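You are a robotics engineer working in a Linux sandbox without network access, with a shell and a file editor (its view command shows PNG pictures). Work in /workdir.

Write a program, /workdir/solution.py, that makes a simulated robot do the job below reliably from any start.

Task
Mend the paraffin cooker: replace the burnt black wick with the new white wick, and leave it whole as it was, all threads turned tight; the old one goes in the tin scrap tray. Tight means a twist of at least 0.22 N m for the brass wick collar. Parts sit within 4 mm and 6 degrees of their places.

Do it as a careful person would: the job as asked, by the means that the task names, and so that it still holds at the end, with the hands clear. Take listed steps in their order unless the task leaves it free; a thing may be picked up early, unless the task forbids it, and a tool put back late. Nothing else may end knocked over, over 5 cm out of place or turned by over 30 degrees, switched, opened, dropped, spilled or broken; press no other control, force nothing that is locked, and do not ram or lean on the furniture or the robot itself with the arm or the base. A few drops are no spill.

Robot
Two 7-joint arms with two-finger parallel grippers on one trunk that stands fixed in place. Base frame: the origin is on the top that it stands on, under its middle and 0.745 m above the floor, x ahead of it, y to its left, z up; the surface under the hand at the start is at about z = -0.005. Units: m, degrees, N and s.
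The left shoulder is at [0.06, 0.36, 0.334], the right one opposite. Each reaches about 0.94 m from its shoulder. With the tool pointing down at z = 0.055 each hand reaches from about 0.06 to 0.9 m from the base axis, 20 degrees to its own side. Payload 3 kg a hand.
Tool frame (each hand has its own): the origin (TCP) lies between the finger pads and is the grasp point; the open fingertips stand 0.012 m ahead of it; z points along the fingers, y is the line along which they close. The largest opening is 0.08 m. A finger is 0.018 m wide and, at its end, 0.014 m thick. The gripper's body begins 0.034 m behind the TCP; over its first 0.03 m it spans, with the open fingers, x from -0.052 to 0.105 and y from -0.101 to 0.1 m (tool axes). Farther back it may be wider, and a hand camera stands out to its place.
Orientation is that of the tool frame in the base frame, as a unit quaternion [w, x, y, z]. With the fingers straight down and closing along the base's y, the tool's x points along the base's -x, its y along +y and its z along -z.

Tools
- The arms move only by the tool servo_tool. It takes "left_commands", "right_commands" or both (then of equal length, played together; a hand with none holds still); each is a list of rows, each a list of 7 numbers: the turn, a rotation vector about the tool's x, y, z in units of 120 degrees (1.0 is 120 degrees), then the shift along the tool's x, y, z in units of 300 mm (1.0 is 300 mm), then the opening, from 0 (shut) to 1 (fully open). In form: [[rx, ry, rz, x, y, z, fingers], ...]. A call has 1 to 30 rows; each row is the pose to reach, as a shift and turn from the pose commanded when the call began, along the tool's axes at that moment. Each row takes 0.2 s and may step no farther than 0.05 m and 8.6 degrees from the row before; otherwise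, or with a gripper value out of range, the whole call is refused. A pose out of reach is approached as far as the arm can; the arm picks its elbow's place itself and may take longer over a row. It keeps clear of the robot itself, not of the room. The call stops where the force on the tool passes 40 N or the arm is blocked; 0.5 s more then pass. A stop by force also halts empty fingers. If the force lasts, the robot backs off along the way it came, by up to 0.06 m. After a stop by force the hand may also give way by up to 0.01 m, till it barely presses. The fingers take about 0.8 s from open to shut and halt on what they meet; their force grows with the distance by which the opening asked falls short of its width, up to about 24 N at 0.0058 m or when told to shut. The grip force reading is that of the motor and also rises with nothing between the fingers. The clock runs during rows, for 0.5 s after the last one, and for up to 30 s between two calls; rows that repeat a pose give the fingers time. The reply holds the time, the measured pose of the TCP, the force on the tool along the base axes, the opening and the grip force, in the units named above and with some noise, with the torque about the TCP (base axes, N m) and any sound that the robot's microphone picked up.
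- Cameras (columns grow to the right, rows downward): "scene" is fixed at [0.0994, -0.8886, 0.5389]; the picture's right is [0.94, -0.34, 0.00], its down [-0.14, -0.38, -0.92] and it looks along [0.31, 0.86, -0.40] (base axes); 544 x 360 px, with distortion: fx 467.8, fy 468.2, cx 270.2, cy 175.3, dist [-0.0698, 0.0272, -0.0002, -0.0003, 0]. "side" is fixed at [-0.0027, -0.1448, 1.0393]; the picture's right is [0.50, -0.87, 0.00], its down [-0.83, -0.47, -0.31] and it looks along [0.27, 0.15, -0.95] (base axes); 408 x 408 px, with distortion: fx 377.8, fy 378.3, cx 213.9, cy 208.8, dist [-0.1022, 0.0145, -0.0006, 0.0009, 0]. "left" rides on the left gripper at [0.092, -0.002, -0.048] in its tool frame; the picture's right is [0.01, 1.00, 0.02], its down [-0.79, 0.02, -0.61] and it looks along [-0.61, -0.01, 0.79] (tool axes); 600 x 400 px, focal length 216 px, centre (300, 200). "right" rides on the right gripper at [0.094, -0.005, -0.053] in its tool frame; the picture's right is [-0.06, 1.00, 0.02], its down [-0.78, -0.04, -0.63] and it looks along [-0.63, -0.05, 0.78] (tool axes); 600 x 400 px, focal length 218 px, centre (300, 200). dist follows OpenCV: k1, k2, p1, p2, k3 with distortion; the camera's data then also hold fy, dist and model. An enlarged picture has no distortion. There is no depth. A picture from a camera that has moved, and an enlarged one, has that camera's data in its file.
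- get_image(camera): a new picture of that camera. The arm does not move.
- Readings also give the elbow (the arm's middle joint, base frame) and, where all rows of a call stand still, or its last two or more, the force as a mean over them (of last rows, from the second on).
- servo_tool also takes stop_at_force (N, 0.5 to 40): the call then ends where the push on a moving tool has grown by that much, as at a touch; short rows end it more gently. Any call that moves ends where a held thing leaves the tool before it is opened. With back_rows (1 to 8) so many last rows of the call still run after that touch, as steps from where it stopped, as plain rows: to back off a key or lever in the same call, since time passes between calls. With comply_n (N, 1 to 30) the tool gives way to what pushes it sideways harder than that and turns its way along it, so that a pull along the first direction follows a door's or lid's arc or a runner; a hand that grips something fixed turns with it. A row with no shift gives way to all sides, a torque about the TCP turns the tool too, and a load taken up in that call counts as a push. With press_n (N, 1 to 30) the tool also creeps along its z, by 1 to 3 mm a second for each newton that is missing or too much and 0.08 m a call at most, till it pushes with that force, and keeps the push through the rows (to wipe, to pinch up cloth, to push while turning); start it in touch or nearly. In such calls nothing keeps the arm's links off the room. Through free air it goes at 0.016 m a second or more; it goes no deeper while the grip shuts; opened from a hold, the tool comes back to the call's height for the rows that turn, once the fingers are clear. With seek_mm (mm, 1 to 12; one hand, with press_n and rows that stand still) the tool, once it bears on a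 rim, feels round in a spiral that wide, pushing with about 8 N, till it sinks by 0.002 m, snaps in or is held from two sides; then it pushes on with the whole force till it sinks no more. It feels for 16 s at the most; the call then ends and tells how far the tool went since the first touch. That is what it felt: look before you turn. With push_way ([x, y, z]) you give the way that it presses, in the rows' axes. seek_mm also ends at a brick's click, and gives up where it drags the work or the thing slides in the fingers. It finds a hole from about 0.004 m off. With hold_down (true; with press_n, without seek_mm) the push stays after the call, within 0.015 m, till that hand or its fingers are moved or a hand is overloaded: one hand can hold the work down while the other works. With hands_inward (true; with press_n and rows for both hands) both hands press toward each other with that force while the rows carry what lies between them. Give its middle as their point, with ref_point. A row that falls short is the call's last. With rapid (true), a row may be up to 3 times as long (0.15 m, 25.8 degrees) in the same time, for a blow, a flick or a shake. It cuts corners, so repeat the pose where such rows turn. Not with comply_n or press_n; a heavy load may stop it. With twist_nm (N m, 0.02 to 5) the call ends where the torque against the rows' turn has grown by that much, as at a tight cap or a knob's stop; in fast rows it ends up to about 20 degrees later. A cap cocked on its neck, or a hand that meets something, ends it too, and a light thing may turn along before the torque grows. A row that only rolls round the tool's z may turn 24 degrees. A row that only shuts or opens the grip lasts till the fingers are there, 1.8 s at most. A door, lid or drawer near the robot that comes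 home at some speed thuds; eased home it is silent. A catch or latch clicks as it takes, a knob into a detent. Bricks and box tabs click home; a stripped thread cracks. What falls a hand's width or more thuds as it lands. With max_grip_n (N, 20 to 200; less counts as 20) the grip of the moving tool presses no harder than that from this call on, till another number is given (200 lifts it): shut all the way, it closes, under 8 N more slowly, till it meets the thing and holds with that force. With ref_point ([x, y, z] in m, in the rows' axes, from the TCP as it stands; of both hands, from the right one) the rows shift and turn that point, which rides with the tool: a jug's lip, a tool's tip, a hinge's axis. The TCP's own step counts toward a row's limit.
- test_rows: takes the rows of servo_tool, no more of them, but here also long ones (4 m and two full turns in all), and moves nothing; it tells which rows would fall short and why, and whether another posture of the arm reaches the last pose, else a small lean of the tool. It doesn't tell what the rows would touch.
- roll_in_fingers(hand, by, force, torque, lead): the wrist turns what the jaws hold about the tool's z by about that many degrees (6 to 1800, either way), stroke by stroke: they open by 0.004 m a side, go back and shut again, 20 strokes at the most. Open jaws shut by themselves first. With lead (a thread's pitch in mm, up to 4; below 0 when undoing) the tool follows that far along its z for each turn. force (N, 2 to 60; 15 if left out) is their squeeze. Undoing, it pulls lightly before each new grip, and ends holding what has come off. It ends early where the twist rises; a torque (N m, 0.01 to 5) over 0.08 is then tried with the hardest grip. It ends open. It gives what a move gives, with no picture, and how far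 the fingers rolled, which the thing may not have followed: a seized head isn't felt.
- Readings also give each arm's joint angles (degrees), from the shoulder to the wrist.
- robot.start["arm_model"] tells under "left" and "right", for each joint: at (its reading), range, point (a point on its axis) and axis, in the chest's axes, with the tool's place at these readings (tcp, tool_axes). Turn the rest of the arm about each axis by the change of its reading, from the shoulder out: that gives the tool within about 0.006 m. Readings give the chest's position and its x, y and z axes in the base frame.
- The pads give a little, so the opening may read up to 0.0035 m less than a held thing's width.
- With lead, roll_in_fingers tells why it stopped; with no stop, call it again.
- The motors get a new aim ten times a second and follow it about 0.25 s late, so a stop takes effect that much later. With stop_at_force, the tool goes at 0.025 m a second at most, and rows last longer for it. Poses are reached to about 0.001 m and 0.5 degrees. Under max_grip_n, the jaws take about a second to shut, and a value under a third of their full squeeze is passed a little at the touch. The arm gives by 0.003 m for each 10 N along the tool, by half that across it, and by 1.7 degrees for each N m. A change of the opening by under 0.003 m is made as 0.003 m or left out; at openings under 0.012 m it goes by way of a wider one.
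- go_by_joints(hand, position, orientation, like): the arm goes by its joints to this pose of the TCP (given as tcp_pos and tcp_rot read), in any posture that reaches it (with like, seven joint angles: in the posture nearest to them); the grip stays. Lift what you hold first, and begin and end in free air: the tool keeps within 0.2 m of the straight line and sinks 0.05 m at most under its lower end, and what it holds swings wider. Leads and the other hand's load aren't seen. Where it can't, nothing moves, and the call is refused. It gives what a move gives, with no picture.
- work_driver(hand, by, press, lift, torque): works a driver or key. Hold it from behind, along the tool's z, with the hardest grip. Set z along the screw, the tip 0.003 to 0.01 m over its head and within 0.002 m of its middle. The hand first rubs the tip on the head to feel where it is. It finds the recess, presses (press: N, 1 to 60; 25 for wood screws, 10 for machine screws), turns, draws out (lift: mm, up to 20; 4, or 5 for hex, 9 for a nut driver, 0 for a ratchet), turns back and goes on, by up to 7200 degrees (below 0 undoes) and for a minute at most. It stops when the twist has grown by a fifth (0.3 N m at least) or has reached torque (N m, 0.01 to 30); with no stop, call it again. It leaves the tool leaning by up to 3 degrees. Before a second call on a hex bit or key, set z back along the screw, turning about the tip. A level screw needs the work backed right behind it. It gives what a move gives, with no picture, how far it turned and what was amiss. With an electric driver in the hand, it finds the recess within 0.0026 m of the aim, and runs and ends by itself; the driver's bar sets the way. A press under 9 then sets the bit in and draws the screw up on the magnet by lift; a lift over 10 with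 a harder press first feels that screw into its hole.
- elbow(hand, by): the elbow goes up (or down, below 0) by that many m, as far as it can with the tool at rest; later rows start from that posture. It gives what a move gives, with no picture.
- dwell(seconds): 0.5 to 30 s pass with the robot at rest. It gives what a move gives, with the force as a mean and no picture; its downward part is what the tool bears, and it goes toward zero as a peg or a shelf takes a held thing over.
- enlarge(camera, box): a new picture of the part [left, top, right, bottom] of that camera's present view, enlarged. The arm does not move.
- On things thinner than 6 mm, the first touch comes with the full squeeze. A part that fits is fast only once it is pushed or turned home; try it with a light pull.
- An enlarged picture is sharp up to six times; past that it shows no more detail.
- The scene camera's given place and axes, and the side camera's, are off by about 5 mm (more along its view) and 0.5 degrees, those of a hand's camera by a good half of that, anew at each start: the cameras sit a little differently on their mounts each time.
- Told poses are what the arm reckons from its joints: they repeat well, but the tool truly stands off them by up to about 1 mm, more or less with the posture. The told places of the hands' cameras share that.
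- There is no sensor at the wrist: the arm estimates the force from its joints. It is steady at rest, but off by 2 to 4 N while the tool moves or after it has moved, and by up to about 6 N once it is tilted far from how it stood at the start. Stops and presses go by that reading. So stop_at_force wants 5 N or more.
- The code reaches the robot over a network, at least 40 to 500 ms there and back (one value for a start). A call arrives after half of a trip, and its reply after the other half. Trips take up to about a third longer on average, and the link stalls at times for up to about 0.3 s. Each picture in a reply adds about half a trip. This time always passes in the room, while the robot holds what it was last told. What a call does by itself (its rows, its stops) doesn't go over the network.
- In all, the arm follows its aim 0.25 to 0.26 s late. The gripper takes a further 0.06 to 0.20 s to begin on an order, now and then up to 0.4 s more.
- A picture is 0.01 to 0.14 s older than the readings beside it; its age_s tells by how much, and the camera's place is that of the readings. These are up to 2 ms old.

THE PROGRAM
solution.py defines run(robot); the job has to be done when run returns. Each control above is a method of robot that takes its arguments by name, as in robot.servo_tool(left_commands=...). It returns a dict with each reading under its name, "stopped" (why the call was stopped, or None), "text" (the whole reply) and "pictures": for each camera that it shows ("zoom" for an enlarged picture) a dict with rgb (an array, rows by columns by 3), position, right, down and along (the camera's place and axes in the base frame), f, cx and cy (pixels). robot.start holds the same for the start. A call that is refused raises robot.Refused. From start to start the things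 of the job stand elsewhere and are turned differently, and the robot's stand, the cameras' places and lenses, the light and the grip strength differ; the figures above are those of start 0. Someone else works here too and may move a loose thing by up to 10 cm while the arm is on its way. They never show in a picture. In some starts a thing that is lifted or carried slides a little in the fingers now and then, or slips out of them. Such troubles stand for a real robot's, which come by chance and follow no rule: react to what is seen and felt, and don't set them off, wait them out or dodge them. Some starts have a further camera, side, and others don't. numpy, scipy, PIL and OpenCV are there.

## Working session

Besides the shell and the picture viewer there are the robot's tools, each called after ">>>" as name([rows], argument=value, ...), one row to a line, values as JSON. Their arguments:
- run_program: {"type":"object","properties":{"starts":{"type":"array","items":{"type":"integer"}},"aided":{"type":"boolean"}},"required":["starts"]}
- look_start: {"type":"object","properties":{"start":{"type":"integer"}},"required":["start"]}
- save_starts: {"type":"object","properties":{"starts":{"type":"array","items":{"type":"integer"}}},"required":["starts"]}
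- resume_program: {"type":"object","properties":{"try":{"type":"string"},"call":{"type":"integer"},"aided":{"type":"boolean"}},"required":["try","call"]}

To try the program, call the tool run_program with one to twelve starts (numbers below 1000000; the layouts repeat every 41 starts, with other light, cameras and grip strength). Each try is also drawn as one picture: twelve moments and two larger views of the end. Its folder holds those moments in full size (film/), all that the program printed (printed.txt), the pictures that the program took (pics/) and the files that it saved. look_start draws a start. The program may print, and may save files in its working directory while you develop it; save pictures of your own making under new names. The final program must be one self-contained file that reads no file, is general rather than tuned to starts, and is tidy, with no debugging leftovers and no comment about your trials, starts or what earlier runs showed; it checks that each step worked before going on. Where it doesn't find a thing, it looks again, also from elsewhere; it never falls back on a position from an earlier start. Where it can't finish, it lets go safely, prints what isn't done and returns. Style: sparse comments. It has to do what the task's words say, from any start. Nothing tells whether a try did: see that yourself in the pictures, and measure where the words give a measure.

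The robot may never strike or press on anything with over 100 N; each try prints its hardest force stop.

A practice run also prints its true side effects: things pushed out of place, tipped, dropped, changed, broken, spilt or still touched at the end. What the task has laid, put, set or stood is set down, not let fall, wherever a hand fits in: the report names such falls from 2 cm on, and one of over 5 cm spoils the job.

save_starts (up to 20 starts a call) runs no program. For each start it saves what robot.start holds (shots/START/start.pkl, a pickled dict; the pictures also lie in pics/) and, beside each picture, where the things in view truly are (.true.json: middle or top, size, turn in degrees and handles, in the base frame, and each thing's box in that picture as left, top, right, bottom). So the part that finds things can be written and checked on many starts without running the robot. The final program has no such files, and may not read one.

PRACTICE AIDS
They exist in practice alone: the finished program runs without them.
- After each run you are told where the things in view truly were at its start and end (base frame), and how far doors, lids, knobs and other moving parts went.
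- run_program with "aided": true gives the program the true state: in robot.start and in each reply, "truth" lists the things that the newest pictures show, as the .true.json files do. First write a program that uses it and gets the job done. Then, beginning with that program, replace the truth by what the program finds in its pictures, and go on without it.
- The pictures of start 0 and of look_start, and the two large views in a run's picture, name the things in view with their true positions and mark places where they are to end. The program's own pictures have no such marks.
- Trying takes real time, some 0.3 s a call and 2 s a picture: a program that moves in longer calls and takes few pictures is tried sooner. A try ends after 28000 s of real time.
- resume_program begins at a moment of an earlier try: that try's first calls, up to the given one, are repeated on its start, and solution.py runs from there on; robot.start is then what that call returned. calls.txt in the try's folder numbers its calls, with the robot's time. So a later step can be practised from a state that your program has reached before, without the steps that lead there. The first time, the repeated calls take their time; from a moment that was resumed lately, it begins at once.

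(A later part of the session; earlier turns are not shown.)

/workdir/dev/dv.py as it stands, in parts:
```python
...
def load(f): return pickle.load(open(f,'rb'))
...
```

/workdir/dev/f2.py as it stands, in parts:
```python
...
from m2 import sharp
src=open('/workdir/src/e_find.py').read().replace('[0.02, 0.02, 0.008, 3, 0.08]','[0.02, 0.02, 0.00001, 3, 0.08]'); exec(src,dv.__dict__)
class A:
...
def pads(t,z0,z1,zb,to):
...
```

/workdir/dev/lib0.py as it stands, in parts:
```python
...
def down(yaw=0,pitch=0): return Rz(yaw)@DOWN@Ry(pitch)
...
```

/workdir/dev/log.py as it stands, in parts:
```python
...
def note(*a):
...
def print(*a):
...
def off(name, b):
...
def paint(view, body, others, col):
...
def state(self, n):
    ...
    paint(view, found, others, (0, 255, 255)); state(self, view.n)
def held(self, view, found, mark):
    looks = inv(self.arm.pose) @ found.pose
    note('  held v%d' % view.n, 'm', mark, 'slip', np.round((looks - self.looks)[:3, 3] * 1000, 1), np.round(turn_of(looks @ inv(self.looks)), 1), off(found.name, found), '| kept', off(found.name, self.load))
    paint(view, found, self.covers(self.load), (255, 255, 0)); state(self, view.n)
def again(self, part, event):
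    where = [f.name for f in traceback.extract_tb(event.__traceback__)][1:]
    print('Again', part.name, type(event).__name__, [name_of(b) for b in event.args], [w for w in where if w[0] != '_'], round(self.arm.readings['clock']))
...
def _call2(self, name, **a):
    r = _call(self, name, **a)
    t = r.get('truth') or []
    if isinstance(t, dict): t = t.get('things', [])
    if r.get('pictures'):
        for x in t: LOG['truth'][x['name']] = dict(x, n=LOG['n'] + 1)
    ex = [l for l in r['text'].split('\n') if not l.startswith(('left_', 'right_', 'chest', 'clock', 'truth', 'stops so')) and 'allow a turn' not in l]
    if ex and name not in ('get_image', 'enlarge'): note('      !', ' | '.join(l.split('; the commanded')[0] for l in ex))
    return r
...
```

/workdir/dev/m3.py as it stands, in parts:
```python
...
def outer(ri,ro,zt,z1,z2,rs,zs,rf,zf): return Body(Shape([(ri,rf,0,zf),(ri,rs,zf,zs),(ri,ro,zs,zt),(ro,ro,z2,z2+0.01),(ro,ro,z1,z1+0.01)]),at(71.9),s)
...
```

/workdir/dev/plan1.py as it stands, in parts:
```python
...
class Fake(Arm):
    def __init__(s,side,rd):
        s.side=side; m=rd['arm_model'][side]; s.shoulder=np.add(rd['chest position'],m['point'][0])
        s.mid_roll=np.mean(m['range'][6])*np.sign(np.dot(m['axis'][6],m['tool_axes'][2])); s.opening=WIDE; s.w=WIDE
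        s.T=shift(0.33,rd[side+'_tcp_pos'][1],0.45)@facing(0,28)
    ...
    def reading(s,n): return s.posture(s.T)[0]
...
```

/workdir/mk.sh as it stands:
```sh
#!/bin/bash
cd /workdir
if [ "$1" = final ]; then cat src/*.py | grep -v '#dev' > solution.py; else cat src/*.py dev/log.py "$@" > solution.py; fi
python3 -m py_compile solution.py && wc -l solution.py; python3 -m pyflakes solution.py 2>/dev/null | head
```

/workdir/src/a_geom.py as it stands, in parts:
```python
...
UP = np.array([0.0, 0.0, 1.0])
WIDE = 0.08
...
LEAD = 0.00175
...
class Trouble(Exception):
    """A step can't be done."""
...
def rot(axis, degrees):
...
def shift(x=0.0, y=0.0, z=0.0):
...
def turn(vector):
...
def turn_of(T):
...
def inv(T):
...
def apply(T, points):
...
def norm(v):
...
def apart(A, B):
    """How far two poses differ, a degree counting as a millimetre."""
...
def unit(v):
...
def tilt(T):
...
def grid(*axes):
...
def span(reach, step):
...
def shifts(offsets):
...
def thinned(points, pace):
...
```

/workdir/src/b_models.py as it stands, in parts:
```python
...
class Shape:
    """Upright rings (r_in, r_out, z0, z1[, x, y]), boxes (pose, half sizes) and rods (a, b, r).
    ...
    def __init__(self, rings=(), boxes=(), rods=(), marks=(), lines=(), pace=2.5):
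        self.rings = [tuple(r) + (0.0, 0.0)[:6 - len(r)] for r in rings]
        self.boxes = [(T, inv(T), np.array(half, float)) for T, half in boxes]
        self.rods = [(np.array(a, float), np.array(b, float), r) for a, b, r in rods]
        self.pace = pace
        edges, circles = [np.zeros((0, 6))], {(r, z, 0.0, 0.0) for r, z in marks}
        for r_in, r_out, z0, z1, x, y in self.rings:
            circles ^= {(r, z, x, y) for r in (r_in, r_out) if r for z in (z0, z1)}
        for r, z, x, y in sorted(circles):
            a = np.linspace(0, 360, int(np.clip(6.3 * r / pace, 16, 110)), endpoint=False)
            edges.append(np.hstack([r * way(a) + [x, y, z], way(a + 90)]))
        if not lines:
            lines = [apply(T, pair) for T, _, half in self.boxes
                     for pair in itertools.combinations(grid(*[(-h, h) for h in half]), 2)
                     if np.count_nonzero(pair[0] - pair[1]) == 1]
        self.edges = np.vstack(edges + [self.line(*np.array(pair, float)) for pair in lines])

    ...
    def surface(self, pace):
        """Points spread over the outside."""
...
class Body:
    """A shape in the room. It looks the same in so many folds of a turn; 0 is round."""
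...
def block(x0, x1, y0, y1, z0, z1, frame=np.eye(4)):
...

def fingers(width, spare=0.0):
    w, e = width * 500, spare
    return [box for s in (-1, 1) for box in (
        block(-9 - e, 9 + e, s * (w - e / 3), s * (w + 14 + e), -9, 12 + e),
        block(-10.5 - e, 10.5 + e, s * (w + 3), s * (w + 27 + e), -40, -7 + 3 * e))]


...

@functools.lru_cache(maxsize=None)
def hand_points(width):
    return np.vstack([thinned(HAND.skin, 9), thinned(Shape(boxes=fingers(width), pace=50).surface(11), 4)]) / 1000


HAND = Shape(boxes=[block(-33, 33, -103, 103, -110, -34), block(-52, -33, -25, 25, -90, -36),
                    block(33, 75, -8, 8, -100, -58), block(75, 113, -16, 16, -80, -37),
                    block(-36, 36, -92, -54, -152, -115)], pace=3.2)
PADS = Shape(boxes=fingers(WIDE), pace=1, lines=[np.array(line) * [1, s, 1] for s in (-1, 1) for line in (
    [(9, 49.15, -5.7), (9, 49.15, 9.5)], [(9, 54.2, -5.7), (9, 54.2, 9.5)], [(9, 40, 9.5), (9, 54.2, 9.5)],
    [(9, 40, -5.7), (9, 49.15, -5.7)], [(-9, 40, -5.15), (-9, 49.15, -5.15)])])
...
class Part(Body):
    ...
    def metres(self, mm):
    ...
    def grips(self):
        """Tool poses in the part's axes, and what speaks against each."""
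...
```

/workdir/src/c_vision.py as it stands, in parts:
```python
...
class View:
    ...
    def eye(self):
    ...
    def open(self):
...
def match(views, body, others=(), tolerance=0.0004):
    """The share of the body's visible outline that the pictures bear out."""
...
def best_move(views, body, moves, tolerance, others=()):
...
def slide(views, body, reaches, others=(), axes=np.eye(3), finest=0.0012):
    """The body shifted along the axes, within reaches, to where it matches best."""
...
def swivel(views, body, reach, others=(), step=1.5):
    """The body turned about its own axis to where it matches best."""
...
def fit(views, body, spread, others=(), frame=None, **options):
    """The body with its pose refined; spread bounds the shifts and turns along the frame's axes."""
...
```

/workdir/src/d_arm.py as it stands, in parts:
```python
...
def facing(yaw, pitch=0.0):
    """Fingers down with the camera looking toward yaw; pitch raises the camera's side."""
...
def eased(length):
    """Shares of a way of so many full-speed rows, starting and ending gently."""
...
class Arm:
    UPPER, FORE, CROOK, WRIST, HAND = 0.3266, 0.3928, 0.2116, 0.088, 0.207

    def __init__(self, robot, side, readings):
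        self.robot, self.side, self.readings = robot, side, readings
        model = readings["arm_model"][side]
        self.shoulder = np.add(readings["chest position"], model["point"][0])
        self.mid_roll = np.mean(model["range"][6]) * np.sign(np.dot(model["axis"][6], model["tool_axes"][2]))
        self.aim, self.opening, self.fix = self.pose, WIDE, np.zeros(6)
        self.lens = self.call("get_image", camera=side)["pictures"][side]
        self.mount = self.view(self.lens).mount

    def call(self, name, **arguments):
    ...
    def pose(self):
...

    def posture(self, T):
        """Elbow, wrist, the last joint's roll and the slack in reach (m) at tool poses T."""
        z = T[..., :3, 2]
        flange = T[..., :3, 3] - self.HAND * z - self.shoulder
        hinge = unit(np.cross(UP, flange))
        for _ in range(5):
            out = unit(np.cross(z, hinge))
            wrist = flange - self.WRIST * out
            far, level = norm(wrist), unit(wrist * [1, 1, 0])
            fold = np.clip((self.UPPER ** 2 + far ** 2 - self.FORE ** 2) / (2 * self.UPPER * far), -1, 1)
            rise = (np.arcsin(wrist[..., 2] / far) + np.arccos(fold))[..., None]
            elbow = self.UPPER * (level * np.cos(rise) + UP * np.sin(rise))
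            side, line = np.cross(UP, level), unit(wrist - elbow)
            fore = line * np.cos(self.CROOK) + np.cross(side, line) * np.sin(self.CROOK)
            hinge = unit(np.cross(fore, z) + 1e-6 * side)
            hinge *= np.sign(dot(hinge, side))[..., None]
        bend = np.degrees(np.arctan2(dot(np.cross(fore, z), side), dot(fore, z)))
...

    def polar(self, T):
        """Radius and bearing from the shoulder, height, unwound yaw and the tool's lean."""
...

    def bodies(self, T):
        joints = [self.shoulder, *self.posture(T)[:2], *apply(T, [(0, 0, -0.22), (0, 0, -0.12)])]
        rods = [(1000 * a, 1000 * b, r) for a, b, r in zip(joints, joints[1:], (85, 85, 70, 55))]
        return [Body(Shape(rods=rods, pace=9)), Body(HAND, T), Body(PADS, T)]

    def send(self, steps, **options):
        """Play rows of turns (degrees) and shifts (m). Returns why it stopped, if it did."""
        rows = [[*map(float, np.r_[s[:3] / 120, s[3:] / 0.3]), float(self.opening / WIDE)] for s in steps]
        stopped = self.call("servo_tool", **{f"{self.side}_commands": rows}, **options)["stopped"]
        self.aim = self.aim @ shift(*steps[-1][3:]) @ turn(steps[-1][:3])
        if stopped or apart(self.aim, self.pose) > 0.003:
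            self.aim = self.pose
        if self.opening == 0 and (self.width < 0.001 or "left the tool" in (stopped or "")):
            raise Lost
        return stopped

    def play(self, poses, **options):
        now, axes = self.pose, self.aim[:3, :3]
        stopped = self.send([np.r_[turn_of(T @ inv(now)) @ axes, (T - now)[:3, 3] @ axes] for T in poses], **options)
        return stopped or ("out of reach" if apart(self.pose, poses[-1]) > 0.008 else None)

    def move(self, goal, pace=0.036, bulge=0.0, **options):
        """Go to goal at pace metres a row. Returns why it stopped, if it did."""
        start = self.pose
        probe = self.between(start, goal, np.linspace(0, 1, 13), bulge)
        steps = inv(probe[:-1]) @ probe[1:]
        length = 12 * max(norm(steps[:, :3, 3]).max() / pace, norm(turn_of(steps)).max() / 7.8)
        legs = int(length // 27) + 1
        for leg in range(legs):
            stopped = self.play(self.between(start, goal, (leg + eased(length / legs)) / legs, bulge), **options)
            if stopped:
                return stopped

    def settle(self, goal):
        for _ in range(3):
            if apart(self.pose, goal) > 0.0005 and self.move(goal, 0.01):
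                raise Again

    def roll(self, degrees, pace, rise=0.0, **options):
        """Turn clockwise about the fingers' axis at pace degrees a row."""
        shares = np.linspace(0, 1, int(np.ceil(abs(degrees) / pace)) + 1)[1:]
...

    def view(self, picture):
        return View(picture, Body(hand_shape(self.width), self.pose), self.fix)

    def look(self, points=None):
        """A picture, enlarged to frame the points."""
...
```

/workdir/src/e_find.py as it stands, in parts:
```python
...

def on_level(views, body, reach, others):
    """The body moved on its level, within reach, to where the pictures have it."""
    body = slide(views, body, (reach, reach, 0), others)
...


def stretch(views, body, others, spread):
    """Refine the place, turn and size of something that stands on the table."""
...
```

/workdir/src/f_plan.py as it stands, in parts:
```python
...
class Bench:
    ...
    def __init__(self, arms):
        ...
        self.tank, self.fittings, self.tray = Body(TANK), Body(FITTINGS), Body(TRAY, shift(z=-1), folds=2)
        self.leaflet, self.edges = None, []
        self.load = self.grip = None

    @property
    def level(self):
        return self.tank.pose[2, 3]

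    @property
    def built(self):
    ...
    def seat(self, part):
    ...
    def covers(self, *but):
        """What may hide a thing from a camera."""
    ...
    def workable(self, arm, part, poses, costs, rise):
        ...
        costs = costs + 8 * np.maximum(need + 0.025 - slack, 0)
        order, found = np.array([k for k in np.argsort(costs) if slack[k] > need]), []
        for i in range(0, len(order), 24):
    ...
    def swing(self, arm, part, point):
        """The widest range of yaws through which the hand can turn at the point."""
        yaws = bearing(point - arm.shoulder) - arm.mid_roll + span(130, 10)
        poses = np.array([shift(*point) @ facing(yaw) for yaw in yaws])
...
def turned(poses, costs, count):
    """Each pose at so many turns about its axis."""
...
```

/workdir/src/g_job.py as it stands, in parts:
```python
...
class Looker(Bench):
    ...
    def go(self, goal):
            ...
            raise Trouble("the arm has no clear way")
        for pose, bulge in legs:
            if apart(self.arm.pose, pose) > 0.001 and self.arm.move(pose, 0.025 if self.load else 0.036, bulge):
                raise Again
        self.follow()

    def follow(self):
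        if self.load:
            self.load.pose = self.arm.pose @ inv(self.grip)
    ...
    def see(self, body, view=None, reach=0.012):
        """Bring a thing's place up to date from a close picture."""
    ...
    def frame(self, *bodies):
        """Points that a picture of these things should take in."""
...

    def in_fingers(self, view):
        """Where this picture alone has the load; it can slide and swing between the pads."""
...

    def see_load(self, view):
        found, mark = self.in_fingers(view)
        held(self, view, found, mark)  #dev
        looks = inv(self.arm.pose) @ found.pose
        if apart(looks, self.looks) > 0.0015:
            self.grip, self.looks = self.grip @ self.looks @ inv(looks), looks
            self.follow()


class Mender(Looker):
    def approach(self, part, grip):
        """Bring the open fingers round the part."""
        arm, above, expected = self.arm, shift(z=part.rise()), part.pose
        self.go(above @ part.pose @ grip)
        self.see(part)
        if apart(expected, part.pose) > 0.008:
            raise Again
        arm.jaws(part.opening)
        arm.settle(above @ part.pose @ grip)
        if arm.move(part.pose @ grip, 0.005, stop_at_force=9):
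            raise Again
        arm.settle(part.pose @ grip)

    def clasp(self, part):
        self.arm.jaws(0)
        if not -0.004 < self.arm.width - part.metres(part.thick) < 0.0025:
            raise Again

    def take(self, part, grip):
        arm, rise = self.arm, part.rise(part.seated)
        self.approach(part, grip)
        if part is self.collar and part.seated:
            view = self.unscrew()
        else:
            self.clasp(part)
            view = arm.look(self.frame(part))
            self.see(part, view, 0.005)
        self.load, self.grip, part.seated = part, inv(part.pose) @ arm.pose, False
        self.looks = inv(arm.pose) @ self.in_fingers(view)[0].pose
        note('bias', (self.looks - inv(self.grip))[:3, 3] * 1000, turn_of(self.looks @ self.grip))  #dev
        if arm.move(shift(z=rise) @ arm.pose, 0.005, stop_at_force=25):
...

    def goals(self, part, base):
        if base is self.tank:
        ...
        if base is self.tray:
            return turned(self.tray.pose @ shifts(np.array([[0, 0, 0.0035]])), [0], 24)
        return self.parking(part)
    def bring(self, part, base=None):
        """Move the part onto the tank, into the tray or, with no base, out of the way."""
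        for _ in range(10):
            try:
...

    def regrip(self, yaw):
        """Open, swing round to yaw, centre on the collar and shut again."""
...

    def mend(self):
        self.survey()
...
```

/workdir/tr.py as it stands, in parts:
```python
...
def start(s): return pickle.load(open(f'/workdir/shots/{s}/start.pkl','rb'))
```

View /workdir/v/a.png

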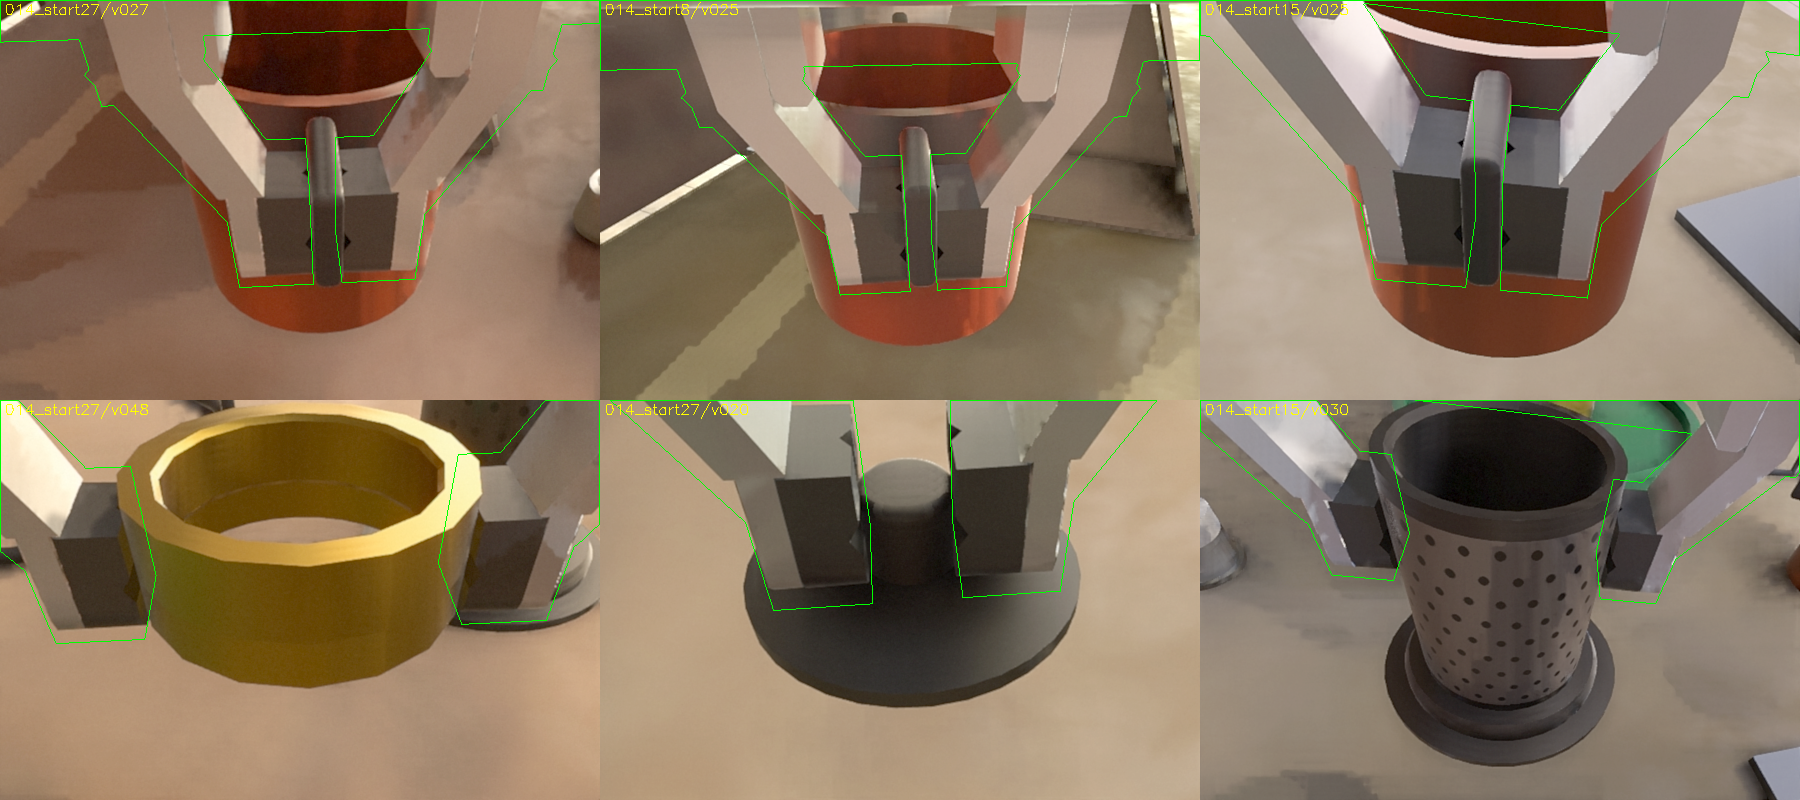

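```bash
cd /workdir && python3 - <<'E'
import re
p='src/b_models.py'; s=open(p).read()
a=s.index('def fingers('); b=s.index('@functools.lru_cache(maxsize=None)\ndef hand_points')
s=s[:a]+'''def fingers(width, e=0.0):
    w = width * 500
    finger = [block(-9 - e, 9 + e, w - e / 3, w + 14 + e, -7, 12 + e),
              block(-10.5 - e, 10.5 + e, -3.5 - e, 3 + e, -26, 2, shift(0, w + 12, -5) @ rot("x", 35)),
              block(-11 - e, 11 + e, w + 15 - e, w + 28 + e, -40, -21 + e)]
    return [(rot("z", a) @ T, half) for T, half in finger for a in (0, 180)]


def hand_shape(width):
    """What of the hand its own camera sees."""
    return Shape(boxes=[block(-52, 31, -101, 101, -100, -35), *fingers(width, 1)], pace=50)


'''+s[b:]
s=s.replace("thinned(Shape(boxes=fingers(width), pace=50).surface(11), 4)","thinned(Shape(boxes=fingers(width), pace=50).surface(14), 4)")
open(p,'w').write(s)
E
cat > dev/e8.py <<'E'

def run(robot):
    readings = dict(robot.start)
    if 'arm_model' not in readings: readings['arm_model'] = ARM_MODEL
    a = Arm(robot, 'left', readings)
    def show(t):
        print(t, a.reading('joint angles'), 'elbow', a.reading('elbow'), 'model', a.posture(a.pose)[0], np.round(a.pose[:3,3]*1000,1), readings['clock'])
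    show('start')
    r = a.call('elbow', hand='left', by=0.3); print(r['text'].split('\n')[0][:200], r['stopped']); show('up')
    a.aim = a.pose
    rng = np.random.default_rng(0)
    out = []
    for size in (0.3, 0.6, 1.0, 2.0):
        for n in (1, 4):
            for k in range(8):
                d = unit(rng.normal(size=3)) * size / 1000
                p0 = a.pose
                a.send(np.linspace(0, 1, n + 1)[1:, None] * np.r_[0, 0, 0, d @ a.aim[:3, :3]])
                out.append((size, n, d, p0, a.pose, a.aim))
    pickle.dump(out, open('small.pkl', 'wb'))
    for k in range(2):
        a.roll(130, 22); show('roll+')
        a.roll(-240, 22); show('roll-')
        a.roll(110, 22); show('mid')
    r = a.call('elbow', hand='left', by=0.3); show('up')
E
grep -n "arm_model" dev/*.py | head -3; python3 - <<'E'
import pickle
d=pickle.load(open('/workdir/shots/27/start.pkl','rb'))
open('/workdir/dev/e8.py','a').write('ARM_MODEL = '+repr(d['arm_model']).replace('array','np.array')+'\n')
E
./mk.sh dev/e8.py
```

```text
dev/e8.py:4:    if 'arm_model' not in readings: readings['arm_model'] = ARM_MODEL
dev/lay.py:25:st=start(0); print(st['arm_model'])
dev/plan1.py:7:        s.side=side; m=rd['arm_model'][side]; s.shoulder=np.add(rd['chest position'],m['point'][0])
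1549 solution.py
```

>>> resume_program(try="014_start27", call=179)

```text
start 27: the program ran to its end; ended at 400 s after 73 calls; force stops 0; side effects: the hand isn't clear of wick burnt; picture: runs/015_start27/film.png
truly, at the start (base frame, m): green paraffin cooker tank middle [0.295, -0.097, 0.04], turned -98.0 degrees; new white wick middle [0.286, 0.055, 0.011], turned 23.0 degrees; flanged outer sleeve middle [0.295, -0.097, 0.101], turned -98.0 degrees; orange burner casing middle [0.295, -0.097, 0.102], turned -98.0 degrees; flame spreader middle [0.295, -0.097, 0.142], turned -98.0 degrees; black pot stand middle [0.295, -0.097, 0.109], turned -98.0 degrees; brass wick collar middle [0.295, -0.097, 0.057], turned -98.0 degrees; tin scrap tray top [0.33, 0.2, 0.0], turned 72.0 degrees; paraffin cooker leaflet middle [0.598, 0.035, 0.127], turned -70.0 degrees; tin scrap tray middle [0.33, 0.2, 0.008], turned 72.0 degrees
truly, at the end (base frame, m): green paraffin cooker tank middle [0.295, -0.097, 0.04], turned -98.0 degrees; new white wick middle [0.286, 0.055, 0.011], turned 23.0 degrees; narrow inner sleeve middle [0.12, -0.125, 0.028], turned -90.0 degrees; flanged outer sleeve middle [0.271, -0.375, 0.031], turned -46.0 degrees; orange burner casing middle [0.47, 0.35, 0.029], turned -61.0 degrees; flame spreader middle [0.645, -0.376, 0.008], turned -151.0 degrees; black pot stand middle [0.446, -0.3, 0.061], turned -135.0 degrees; brass wick collar middle [0.295, -0.097, 0.057], turned -98.0 degrees; burnt black wick middle [0.295, -0.097, 0.067], turned -98.0 degrees; tin scrap tray top [0.33, 0.2, 0.0], turned 72.0 degrees; tin scrap tray middle [0.33, 0.2, 0.008], turned 72.0 degrees; paraffin cooker leaflet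 middle [0.598, 0.035, 0.127], turned -70.0 degrees
start [ -4.3  42.6  64.8 130.1 -58.1  46.    2.7] elbow [0.305 0.304 0.543] model [0.14  0.204 0.61 ] [294.9 -97.  100.4] 316.6
clock: 318.6 None
up [ 44.7  18.6  16.9 134.5 -10.9  28.2 -28.2] elbow [0.168 0.219 0.608] model [0.14  0.205 0.61 ] [294.7 -97.  100.9] 318.6
roll+ [  21.7   22.8   39.3  133.8  -28.6   31.4 -145.2] elbow [0.209 0.244 0.601] model [0.137 0.206 0.612] [288.  -97.9 103.1] 388.3
roll- [ 64.6  17.2  -1.  135.2   0.5  27.5  74.7] elbow [0.135 0.205 0.612] model [0.137 0.206 0.612] [288.5 -98.1 103. ] 391.0
mid [ 46.5  17.9  16.  135.  -10.4  28.  -28.3] elbow [0.162 0.219 0.61 ] model [0.137 0.206 0.612] [287.8 -97.9 102.6] 392.6
roll+ [  22.5   22.6   38.5  133.8  -27.6   31.1 -146.3] elbow [0.207 0.243 0.601] model [0.137 0.206 0.612] [288.5 -98.2 102.9] 394.4
roll- [ 66.2  17.2  -2.5 135.1   1.3  27.9  74.4] elbow [0.133 0.204 0.612] model [0.137 0.206 0.612] [288.  -97.9 102.9] 397.1
mid [ 45.5  18.1  17.  134.9 -11.6  28.4 -27.2] elbow [0.164 0.22  0.61 ] model [0.137 0.206 0.611] [288.  -97.8 102.6] 398.7
up [ 45.6  18.   16.9 134.9 -11.4  28.4 -26.8] elbow [0.164 0.22  0.61 ] model [0.137 0.206 0.612] [288.  -97.9 102.8] 399.5
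```

```bash
cd /workdir/dev && python3 - <<'E'
from dv import *
out=load('../runs/015_start27/small.pkl')
for i in range(0,len(out),8):
    o=out[i:i+8]
    d=np.array([x[2] for x in o])*1000; m=np.array([(x[4]-x[3])[:3,3] for x in o])*1000; e=np.array([(x[4]-x[5])[:3,3] for x in o])*1000
    print(o[0][:2],'gain %.2f'%((d*m).sum()/(d*d).sum()),'rel err rms',np.sqrt(((m-d)**2).mean(0)),'abs err mean',e.mean(0),'sd',e.std(0))
e=np.array([(x[4]-x[5])[:3,3] for x in out])*1000; d=np.array([x[2] for x in out])*1000
for k in range(16,40): print(d[k].round(2),e[k].round(1),turn_of(out[k][4]@inv(out[k][5])).round(1))
E
```

```text
(0.3, 1) gain -0.10 rel err rms [0.2214 0.1695 0.1987] abs err mean [-0.1406  0.2584 -0.4414] sd [0.233  0.1172 0.1263]
(0.3, 4) gain 0.21 rel err rms [0.236  0.1258 0.1865] abs err mean [-0.1407  0.2886 -0.3033] sd [0.2121 0.1711 0.1442]
(0.6, 1) gain 1.09 rel err rms [0.4273 0.3718 0.2756] abs err mean [-0.0349  0.219  -0.0739] sd [0.3462 0.341  0.3535]
(0.6, 4) gain 0.30 rel err rms [0.2391 0.3762 0.4156] abs err mean [-0.5892  0.238   0.2295] sd [0.181  0.3391 0.347 ]
(1.0, 1) gain 0.79 rel err rms [0.5191 0.4423 0.6413] abs err mean [-0.4338  0.0928  0.0838] sd [0.3405 0.2792 0.4177]
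(1.0, 4) gain 0.98 rel err rms [0.3659 0.3234 0.5115] abs err mean [-0.0956  0.0123 -0.0073] sd [0.2313 0.2846 0.3154]
(2.0, 1) gain 0.90 rel err rms [0.4748 0.2315 0.3393] abs err mean [-0.1414  0.2152  0.0281] sd [0.2966 0.1637 0.1886]
(2.0, 4) gain 1.01 rel err rms [0.3589 0.5003 0.371 ] abs err mean [-0.2988  0.1624  0.2613] sd [0.255  0.3328 0.2667]
[0.48 0.35 0.09] [ 0.4  0.  -0.3] [ 0.1 -0.1 -0. ]
[-0.53 -0.    0.29] [ 0.5  0.2 -0.4] [ 0.1 -0.1 -0.2]
[-0.55  0.17  0.18] [-0.1  0.4 -0.6] [ 0.1 -0.1 -0.2]
[ 0.27 -0.47 -0.26] [-0.2  0.9 -0.3] [ 0.1 -0.1 -0. ]
[-0.12 -0.33  0.49] [-0.2  0.3  0.3] [ 0.1 -0.1 -0.2]
[-0.46  0.3  -0.24] [0.2 0.  0.4] [ 0.1 -0.1 -0. ]
[0.44 0.37 0.18] [-0.2 -0.3  0.3] [ 0.1 -0.1 -0. ]
[-0.57  0.01  0.18] [-0.6  0.2  0.1] [ 0.1 -0.1 -0.1]
[ 0.28 -0.17  0.5 ] [-0.8  0.3 -0.3] [ 0.1 -0.1 -0.1]
[-0.45 -0.23  0.32] [-0.6  0.8  0.3] [ 0.1 -0.1 -0.1]
[0.01 0.6  0.06] [-0.6  0.3  0.3] [ 0.1 -0.1 -0.1]
[-0.29 -0.17 -0.5 ] [-0.3  0.4  0.8] [ 0.1 -0.1 -0.1]
[-0.5   0.25  0.23] [-0.6  0.2  0.6] [ 0.1 -0.1 -0.1]
[ 0.34 -0.2   0.45] [-0.8  0.4  0.1] [ 0.1 -0.1 -0.1]
[-0.1   0.57 -0.16] [-0.7 -0.2  0.3] [ 0.1 -0.1 -0.1]
[-0.34  0.12  0.48] [-0.4 -0.3 -0.2] [ 0.1 -0.1 -0.1]
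[ 0.11 -0.4  -0.91] [-0.5  0.1  0.7] [ 0.1 -0.1 -0.1]
[-0.78  0.28  0.55] [-0.7  0.1  0. ] [ 0.1 -0.1 -0.1]
[-0.12 -0.77  0.63] [-0.9 -0.3  0.4] [ 0.1 -0.1 -0.1]
[-0.8  -0.45  0.39] [ 0.   0.2 -0.1] [ 0.1 -0.1 -0.1]
[-0.96  0.16 -0.25] [-0.   0.6  0.2] [ 0.1 -0.1 -0.1]
[ 0.45 -0.31  0.84] [-0.9 -0.1  0.3] [ 0.1 -0.1 -0.1]
[ 0.4  -0.43  0.81] [-0.2 -0.2 -0.8] [ 0.1 -0.1 -0. ]
[0.45 0.52 0.72] [-0.3  0.4 -0.2] [ 0.1 -0.1 -0. ]
```

```bash
cd /workdir && python3 - <<'E'
def sub(p,a,b,n=1):
    s=open(p).read(); assert s.count(a)>=1,(p,a); open(p,'w').write(s.replace(a,b) if n==0 else s.replace(a,b,n))
def between(p,a,b,new):
    s=open(p).read(); i=s.index(a); j=s.index(b,i); open(p,'w').write(s[:i]+new+s[j:])
open('dev/ed.py','w').write('''def sub(p,a,b,n=1):
    p='/workdir/'+p; s=open(p).read(); assert s.count(a)>=1,(p,a); open(p,'w').write(s.replace(a,b) if n==0 else s.replace(a,b,n))
def between(p,a,b,new):
    p='/workdir/'+p; s=open(p).read(); i=s.index(a); j=s.index(b,i) if b else len(s); open(p,'w').write(s[:i]+new+s[j:])
A,B,C,D,E,F,G=['src/'+n+'.py' for n in ('a_geom','b_models','c_vision','d_arm','e_find','f_plan','g_job')]
''')
D='src/d_arm.py'; G='src/g_job.py'; F='src/f_plan.py'; E='src/e_find.py'
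between(D,"    def bodies(self, T):","    def view(self, picture):",'''    def bodies(self, T):
        joints = [self.shoulder - 0.001 * UP, self.shoulder, *self.posture(T)[:2], *apply(T, np.outer([-0.22, -0.12], UP))]
        rods = [(1000 * a, 1000 * b, r) for a, b, r in zip(joints, joints[1:], (135, 100, 90, 70, 55))]
        return [Body(Shape(rods=rods[1:], rings=[(0, 135, *1000 * self.shoulder[2] + [-75, 70], *1000 * self.shoulder[:2])], pace=9)),
                Body(HAND, T), Body(PADS, T)]

    def send(self, steps, **options):
        """Play rows of turns (degrees) and shifts (m). Returns why it stopped, if it did."""
        rows = [[*map(float, np.r_[s[:3] / 120, s[3:] / 0.3]), float(self.opening / WIDE)] for s in steps]
        stopped = self.call("servo_tool", **{f"{self.side}_commands": rows}, **options)["stopped"]
        miss = inv(self.pose) @ self.aim @ shift(*steps[-1][3:]) @ turn(steps[-1][:3])
        share = 0 if stopped or apart(miss, np.eye(4)) > 0.003 else 0.6
        self.aim = self.pose @ shift(*share * miss[:3, 3]) @ turn(share * turn_of(miss))
        if self.opening == 0 and (self.width < 0.001 or "left the tool" in (stopped or "")):
            raise Lost
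        return stopped

    def play(self, poses, **options):
        steps = inv(self.aim) @ poses
        stopped = self.send(np.hstack([turn_of(steps), steps[:, :3, 3]]), **options)
        return stopped or ("out of reach" if apart(self.pose, poses[-1]) > 0.008 else None)

    def move(self, goal, pace=0.036, bulge=0.0, **options):
        """Go to goal at pace metres a row. Returns why it stopped, if it did."""
        start = self.aim
        if apart(self.pose, goal) < 0.001:
            return None
        probe = self.between(start, goal, np.linspace(0, 1, 13), bulge)
        steps = inv(probe[:-1]) @ probe[1:]
        length = 12 * max(norm(steps[:, :3, 3]).max() / pace, norm(turn_of(steps)).max() / 7.8)
        legs = int(length // 27) + 1
        for leg in range(legs):
            stopped = self.play(self.between(start, goal, (leg + eased(length / legs)) / legs, bulge), **options)
            if stopped:
                return stopped

    def raise_elbow(self):
        if self.posture(self.pose)[0][2] - self.reading("elbow")[2] > 0.008:
            self.call("elbow", hand=self.side, by=0.3)

    def roll(self, degrees, pace, rise=0.0, push=0.0, **options):
        """Turn clockwise about the fingers' axis at pace degrees a row, bearing down with push newtons."""
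        shares = np.linspace(0, 1, int(abs(degrees) / pace) + 2)[1:]
        steps = np.r_[np.zeros(2 * (push > 0)), shares][:, None] * [0, 0, degrees, 0, 0, -rise]
        steps[:, 5] += push * self.GIVE
        before = self.reading("ft_force")[2]
        stopped = self.send(steps, **options)
        self.twist = self.reading("torque")[2]
        if push:
            self.send(np.array([[0, 0, 0, 0, 0, (before - self.reading("ft_force")[2]) * self.GIVE]]))
        return stopped

    def jaws(self, opening):
        self.opening = min(opening, WIDE)
        self.send(np.zeros((1, 6)))

''')
between(D,"    def bodies(self, T):","    def send(",'''    def bodies(self, T):
        joints = 1000 * np.array([self.shoulder, *self.posture(T)[:2], *apply(T, np.outer([-0.22, -0.12], UP))])
        x, y, z = joints[0]
        links = Shape([(0, 135, z - 75, z + 70, x, y)], rods=list(zip(joints, joints[1:], (100, 90, 70, 55))), pace=9)
        return [Body(links), Body(HAND, T), Body(PADS, T)]

''')
sub(D,"0.088, 0.207\n","0.088, 0.207\n    GIVE = 0.0003  # metres a newton, along the tool\n")
between(E,"def on_level(","def stretch(",'''def likelier(views, kept, found, others):
    """The place found by search only if it is clearly the better one."""
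    return found if match(views, found, others) > match(views, kept, others) + 0.04 else kept


def on_level(views, body, reach, others):
    """The body moved on its level, within reach, to where the pictures have it."""
    found = slide(views, body, (reach, reach, 0), others)
    if body.folds:
        found = swivel(views, found, 12, others)
    kept, found = (fit(views, b, (0.002, 0.002, 0, 0, 0, bool(body.folds)), others) for b in (body, found))
    return likelier(views, kept, found, others)


''')
sub(G,'''        for pose, bulge in legs:
            if apart(self.arm.pose, pose) > 0.001 and self.arm.move(pose, 0.025 if self.load else 0.036, bulge):
                raise Again
''','''        for pose, bulge in legs:
            stopped = self.arm.move(pose, 0.025 if self.load else 0.036, bulge)
            self.arm.raise_elbow()
            if stopped:
                self.shunned.append((self.arm, goal))
                raise Again
''')
sub(F,"self.leaflet, self.edges = None, []","self.leaflet, self.edges, self.shunned = None, [], []")
sub(F,'''        order, found = np.array([k for''','''        for shy, T in self.shunned:
            costs = costs + 0.3 * (shy is arm) * np.exp(-norm((poses - T)[:, :2, 3]) / 0.1 - norm((poses - T)[:, :3, 0]))
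        order, found = np.array([k for''')
between(G,"    def in_fingers(","    def goals(",'''    def see_load(self, view):
        """The load can slide and swing between the pads."""
        self.follow()
        tool, others, found = self.arm.pose, self.covers(self.load), self.load
        for step, angle, count in ((0.002, 4, 7), (0.0007, 1.3, 3)):
            moves = [shift(x, 0, z) @ rot("y", a) for x, z, a in grid(*[span(count, 1)] * 3) * [step, step, angle]]
            found = best_move([view], found, tool @ np.array(moves) @ inv(tool), 0.7 * step, others)
        found = fit([view], found, (0.002, 0.0003, 0.002, 0.1, 2, 0.1), others, tool)
        kept = fit([view], self.load, (0.0004, 0.0003, 0.0004, 0.1, 1, 0.1), others, tool)
        found = likelier([view], kept, found, others)
        held(self, view, found, match([view], found, others), found is kept)  #dev
        self.grip = inv(found.pose) @ tool
        self.follow()


class Mender(Looker):
    def approach(self, part, grip):
        """Bring the open fingers round the part."""
        arm, expected = self.arm, part.pose
        self.go(shift(z=part.rise()) @ part.pose @ grip)
        self.see(part)
        if apart(expected, part.pose) > 0.008:
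            raise Again
        arm.jaws(part.opening)
        for height in (part.rise() - 0.01, 0):
            if arm.move(shift(z=height) @ part.pose @ grip, 0.005, stop_at_force=9):
                raise Again

    def clasp(self, part):
        self.arm.jaws(0)
        if not -0.004 < self.arm.width - part.metres(part.thick) < 0.0025:
            raise Again

    def take(self, part, grip):
        arm, rise = self.arm, part.rise(part.seated)
        self.approach(part, grip)
        if part is self.collar and part.seated:
            self.unscrew()
        else:
            self.clasp(part)
        x, _, z = (inv(part.pose @ grip) @ arm.pose)[:3, 3]
        self.load, self.grip, part.seated = part, grip @ shift(x, 0, z), False
        if arm.move(shift(z=rise) @ arm.aim, 0.005, stop_at_force=25):
            raise Again
        self.follow()

    def lower(self, part, goal, base):
        """Carry the load to its goal, which moves with the base, and bring it down there."""
        arm, seating = self.arm, base is self.tank
        relative = inv(base.pose) @ goal if base else None
        heights = [part.rise(seating)] + seating * [part.metres(part.snug) + 0.008]
        self.go(shift(z=heights[0]) @ goal @ self.grip)
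        for height in heights:
            if arm.move(shift(z=height) @ goal @ self.grip, 0.005, stop_at_force=8):
                raise Again
            self.follow()
            view = arm.look(self.frame(part, base))
            self.see_load(view)
            if base:
                self.see(base, view)
                goal = base.pose @ relative
            above = shift(z=height - 0.005) @ goal @ self.grip
            if apart(arm.pose, above) > 0.015 or arm.move(above, 0.004, stop_at_force=8):
                raise Again
        threaded = seating and part is self.collar
        for feel in (False, True):
            if feel:
                arm.feel_way_in()
            else:
                arm.move(goal @ self.grip, 0.002, stop_at_force=7)
            self.follow()
            self.see_load(arm.look(self.frame(part, base)))
            note('down', part.name, (part.pose - goal)[:3, 3] * 1000, tilt(part.pose), 'FELT' * feel)  #dev
            if (part.pose - goal)[2, 3] < (0.009 if threaded else 0.003) and tilt(inv(goal) @ part.pose) < 5:
                return
            if not seating:
                break
        raise Again

    def let_go(self, part):
        self.load = self.grip = None
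        self.arm.jaws(max(part.opening, self.arm.width + 0.006) if self.arm.opening == 0 else self.arm.opening)
        self.arm.move(shift(z=part.rise() + 0.01) @ self.arm.aim, 0.015)
        self.arm.jaws(WIDE)

''')
sub(D,'''        before = self.reading("ft_force")[2]
        stopped = self.send(steps, **options)
        self.twist = self.reading("torque")[2]
        if push:
            self.send(np.array([[0, 0, 0, 0, 0, (before - self.reading("ft_force")[2]) * self.GIVE]]))
        return stopped
''','''        stopped = self.send(steps, **options)
        if push:
            self.ease()
        return stopped

    def ease(self):
        """Stop bearing down."""
        self.play(shift(z=max(self.reading("ft_force")[2], 0) * self.GIVE) @ self.aim[None])

    def feel_way_in(self):
        self.send(np.zeros((4, 6)), press_n=7, seek_mm=3, push_way=(-self.aim[2, :3]).tolist())
        self.ease()
''')
between(G,"    def regrip(","    def mend(",'''    def regrip(self, yaw, height):
        """Open, swing round to yaw, centre on the collar and shut again."""
        arm = self.arm
        arm.jaws(self.collar.opening)
        if arm.roll(arm.yaw - yaw, 22, height - arm.pose[2, 3], stop_at_force=15):
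            raise Again
        arm.raise_elbow()
        self.see(self.tank, reach=0.004)
        arm.move(shift(*self.tank.pose[:2, 3], height) @ facing(yaw))
        self.clasp(self.collar)

    def unscrew(self):
        """Turn the collar till it lifts without the tank."""
        arm, collar = self.arm, self.collar
        height, turned_by = arm.aim[2, 3], 0
        while turned_by < 3000:
            low, high = self.swing(arm, collar, arm.pose[:3, 3])
            self.regrip(low, height + LEAD * min(turned_by / 360, 3))
            if not turned_by:
                arm.roll(-20, 3, push=18)
            stroke = high - arm.yaw
            if arm.roll(-stroke, 8.5, LEAD * stroke / 360):
                raise Again
            turned_by += high - low
            collar.pose = shift(z=arm.pose[2, 3] - height) @ self.seat(collar)
            if turned_by > 1150:
                screwed = arm.aim
                arm.move(shift(z=0.005) @ screwed, 0.002, stop_at_force=10)
                tank = slide([arm.look(self.frame(self.tank))], self.tank, (0.002, 0.002, 0.008), self.covers(self.tank))
                note('lifted', (tank.pose - self.tank.pose)[:3, 3] * 1000)  #dev
                if arm.pose[2, 3] - screwed[2, 3] - (tank.pose[2, 3] - self.level) > 0.003:
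                    collar.pose = shift(z=arm.pose[2, 3] - height) @ self.seat(collar)
                    return
                arm.move(screwed, 0.002)
        raise Trouble("the collar doesn't come off")

    def tighten(self):
        arm, collar = self.arm, self.collar
        lowest, turned_by, tight = (self.seat(collar) @ collar.grips()[0][0])[2, 3], 0, False
        while turned_by < 2500:
            low, high = self.swing(arm, collar, arm.pose[:3, 3])
            yaw = arm.yaw
            if tight:
                if "twist" in (arm.roll(30, 1.2, push=18, twist_nm=0.55) or ""):
                    return
                tight = False
            elif yaw > low + 10:
                stroke = min(yaw - low, 190)
                tight = arm.roll(stroke, 7, -LEAD * stroke / 360, 12, twist_nm=0.3)
            turned_by += yaw - arm.yaw
            self.follow()
            note('stroke', turned_by, tight)  #dev
            self.regrip(high, max(arm.pose[2, 3], lowest))
        raise Trouble("the collar doesn't come tight")

''')
sub(D,'''    def posture(self, T):''','''    @property
    def yaw(self):
        return self.polar(self.pose)[3]

    def posture(self, T):''')
sub(F,"span(130, 10)","span(100, 10)")
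sub(G,"return turned(self.tray.pose @ shifts(np.array([[0, 0, 0.0035]])), [0], 24)","spots = grid(span(0.018, 0.018), span(0.009, 0.009), [0.0035])\n            return turned(self.tray.pose @ shifts(spots), 10 * norm(spots), 24)")
sub(G,"for _ in range(10):","for _ in range(4):")
L='dev/log.py'
between(L,"def held(","def again(",'''def held(self, view, found, mark, kept):
    a, b = inv(self.arm.pose) @ found.pose, inv(self.grip)
    note('  held v%d' % view.n, 'm', mark, 'slip' if kept else 'SLIP', np.round((a - b)[:3, 3] * 1000, 1), np.round(turn_of(a @ inv(b)), 1), off(found.name, found))
    paint(view, found, self.covers(self.load), (255, 255, 0)); state(self, view.n)
''')
sub(L,"'stops so')) and","'stops so')) and not (l.startswith(\"['stops so\") and len(l) < 50) and")
E
./mk.sh; tail -12 runs/014_start15/log.txt | cut -c1-170; ls runs/014_start15/s*.pkl | tail -1; sed -n 60,90p dev/plan1.py
```

```text
1546 solution.py
      ! ['stops so far: 1, the hardest at 40 N', "stopped in row 7 (left hand): the force on the tool changed by as much as was asked; the commanded pose now lies on the 
     415.4 l n 7 [444.9  49.7   8.1] yaw 38.4 lean -0.4 0.1 F [ 1.1 -1.4  1.6] tz -0.04 w 53.2 35 el 0.10 sl 0.03 stop_at_force=7
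  held v47 m 0.87 slip [-0.4  0.4  0.2] [-0.1 -0.1  0. ] err [-0.6 -0.2] z 0.4 tilt 1 | kept err [0.9 1. ] z -3.9 tilt 1
down collar [-0.104  0.026 -0.855] 0.1 
      ! ['stops so far: 1, the hardest at 40 N']
     416.8 l n 1 [445.   49.7   8.1] yaw 37.9 lean -0.4 0.2 F [ 2.8 -1.1 -0.1] tz -0.09 w 65.1 0 el 0.10 sl 0.03 
      ! ['stops so far: 1, the hardest at 40 N']
     418.6 l n 6 [445.8  50.4  57.2] yaw 37.9 lean -0.4 0.1 F [ 0.8  0.5 -0.4] tz -0.26 w 65.1 0 el 0.09 sl 0.03 
      ! ['stops so far: 1, the hardest at 40 N']
     419.6 l n 1 [445.8  50.4  57.1] yaw 37.9 lean -0.8 0.5 F [ 0.5  0.8 -0.2] tz -0.21 w 80.1 0 el 0.09 sl 0.03 
  see v48 collar m 0.84 moved [-2.  -0.4] -0.0 err [0.  0.6] z -1.0 tilt 0
Not done: no hand can move the burnt wick.
runs/014_start15/s048.pkl
        for nn,d in b.edges: cv2.line(im,px(nn*d+np.cross(UP,nn)),px(nn*d-np.cross(UP,nn)),(0,0,0))
        cv2.putText(im,str(n),(4,16),0,0.6,(0,0,0),2); ims.append(im)
    def bring(p,where):
        if where=='park': g=b.parking(p)
        elif where=='tray': g=turned((b.tray.pose@shift(z=0.0035))[None],[0],24)
        else: g=turned(b.seat(p)[None],[0.4],p.folds or 24); g[1][0]=0
        pl=b.plan(p,*g,where=='seat')
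        if pl is None:
            if VERB:
                G,c=p.grips()
                for nm,P in(('from',p.pose),('to',g[0][g[1].argmin()])):
                  for a in b.arms:
                    ok=np.where(a.posture(P@G)[3]>0)[0]; r=b.room(a,(P@G)[ok],p.opening,p) if len(ok) else []
                    print('  ',p.name,nm,a.side,len(ok),[(round(180-tilt(G[k])),why(b,a,P@G[k],p.opening,p)) for k in ok[np.argsort(r)[::-1][:2]]])
            out.append(p.name[:3]+':NONE'); p.pose=g[0][0]; p.seated=where=='seat'; return
        arm,G,goal=pl; use(arm); arm.opening=arm.w=p.opening
        if p is b.collar and where=='park':
            try: lo,hi=b.swing(arm,p,(p.pose@G)[:3,3]); out.append('sw%d'%(hi-lo))
            except Trouble: out.append('NOSWING')
        go(arm,shift(z=p.rise())@p.pose@G); arm.T=shift(z=p.rise(p.seated))@p.pose@G
        b.load,b.grip=p,G; p.seated=False; arm.opening=0; arm.w=p.metres(p.thick)
        h=go(arm,shift(z=p.rise(where=='seat'))@goal@G); d=norm((goal-p.pose)[:2,3])
        p.pose=goal; p.seated=where=='seat'; b.load=b.grip=None; arm.T=shift(z=p.rise())@goal@G; arm.opening=arm.w=p.opening
        if where!='seat' or p is b.wick or apart(goal,b.seat(p))>0.001: out.append('%s:%s%d/%d/%d%s'%(p.name[:3],arm.side[0].upper(),round(180-tilt(G)),d*100,h*100,'-' if inv(G)[0,3]>0.02 and p.out else ''))
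    for p in b.parts[:6]: bring(p,'park')
    paint()
    bring(b.burnt,'tray')
    for p in [b.wick]+b.parts[5::-1]: bring(p,'seat')
    print(n,*out,'%.0fs'%(time.time()-t0),flush=True)
sheet(ims,4,'/workdir/v/%s.png'%sys.argv[2])
```

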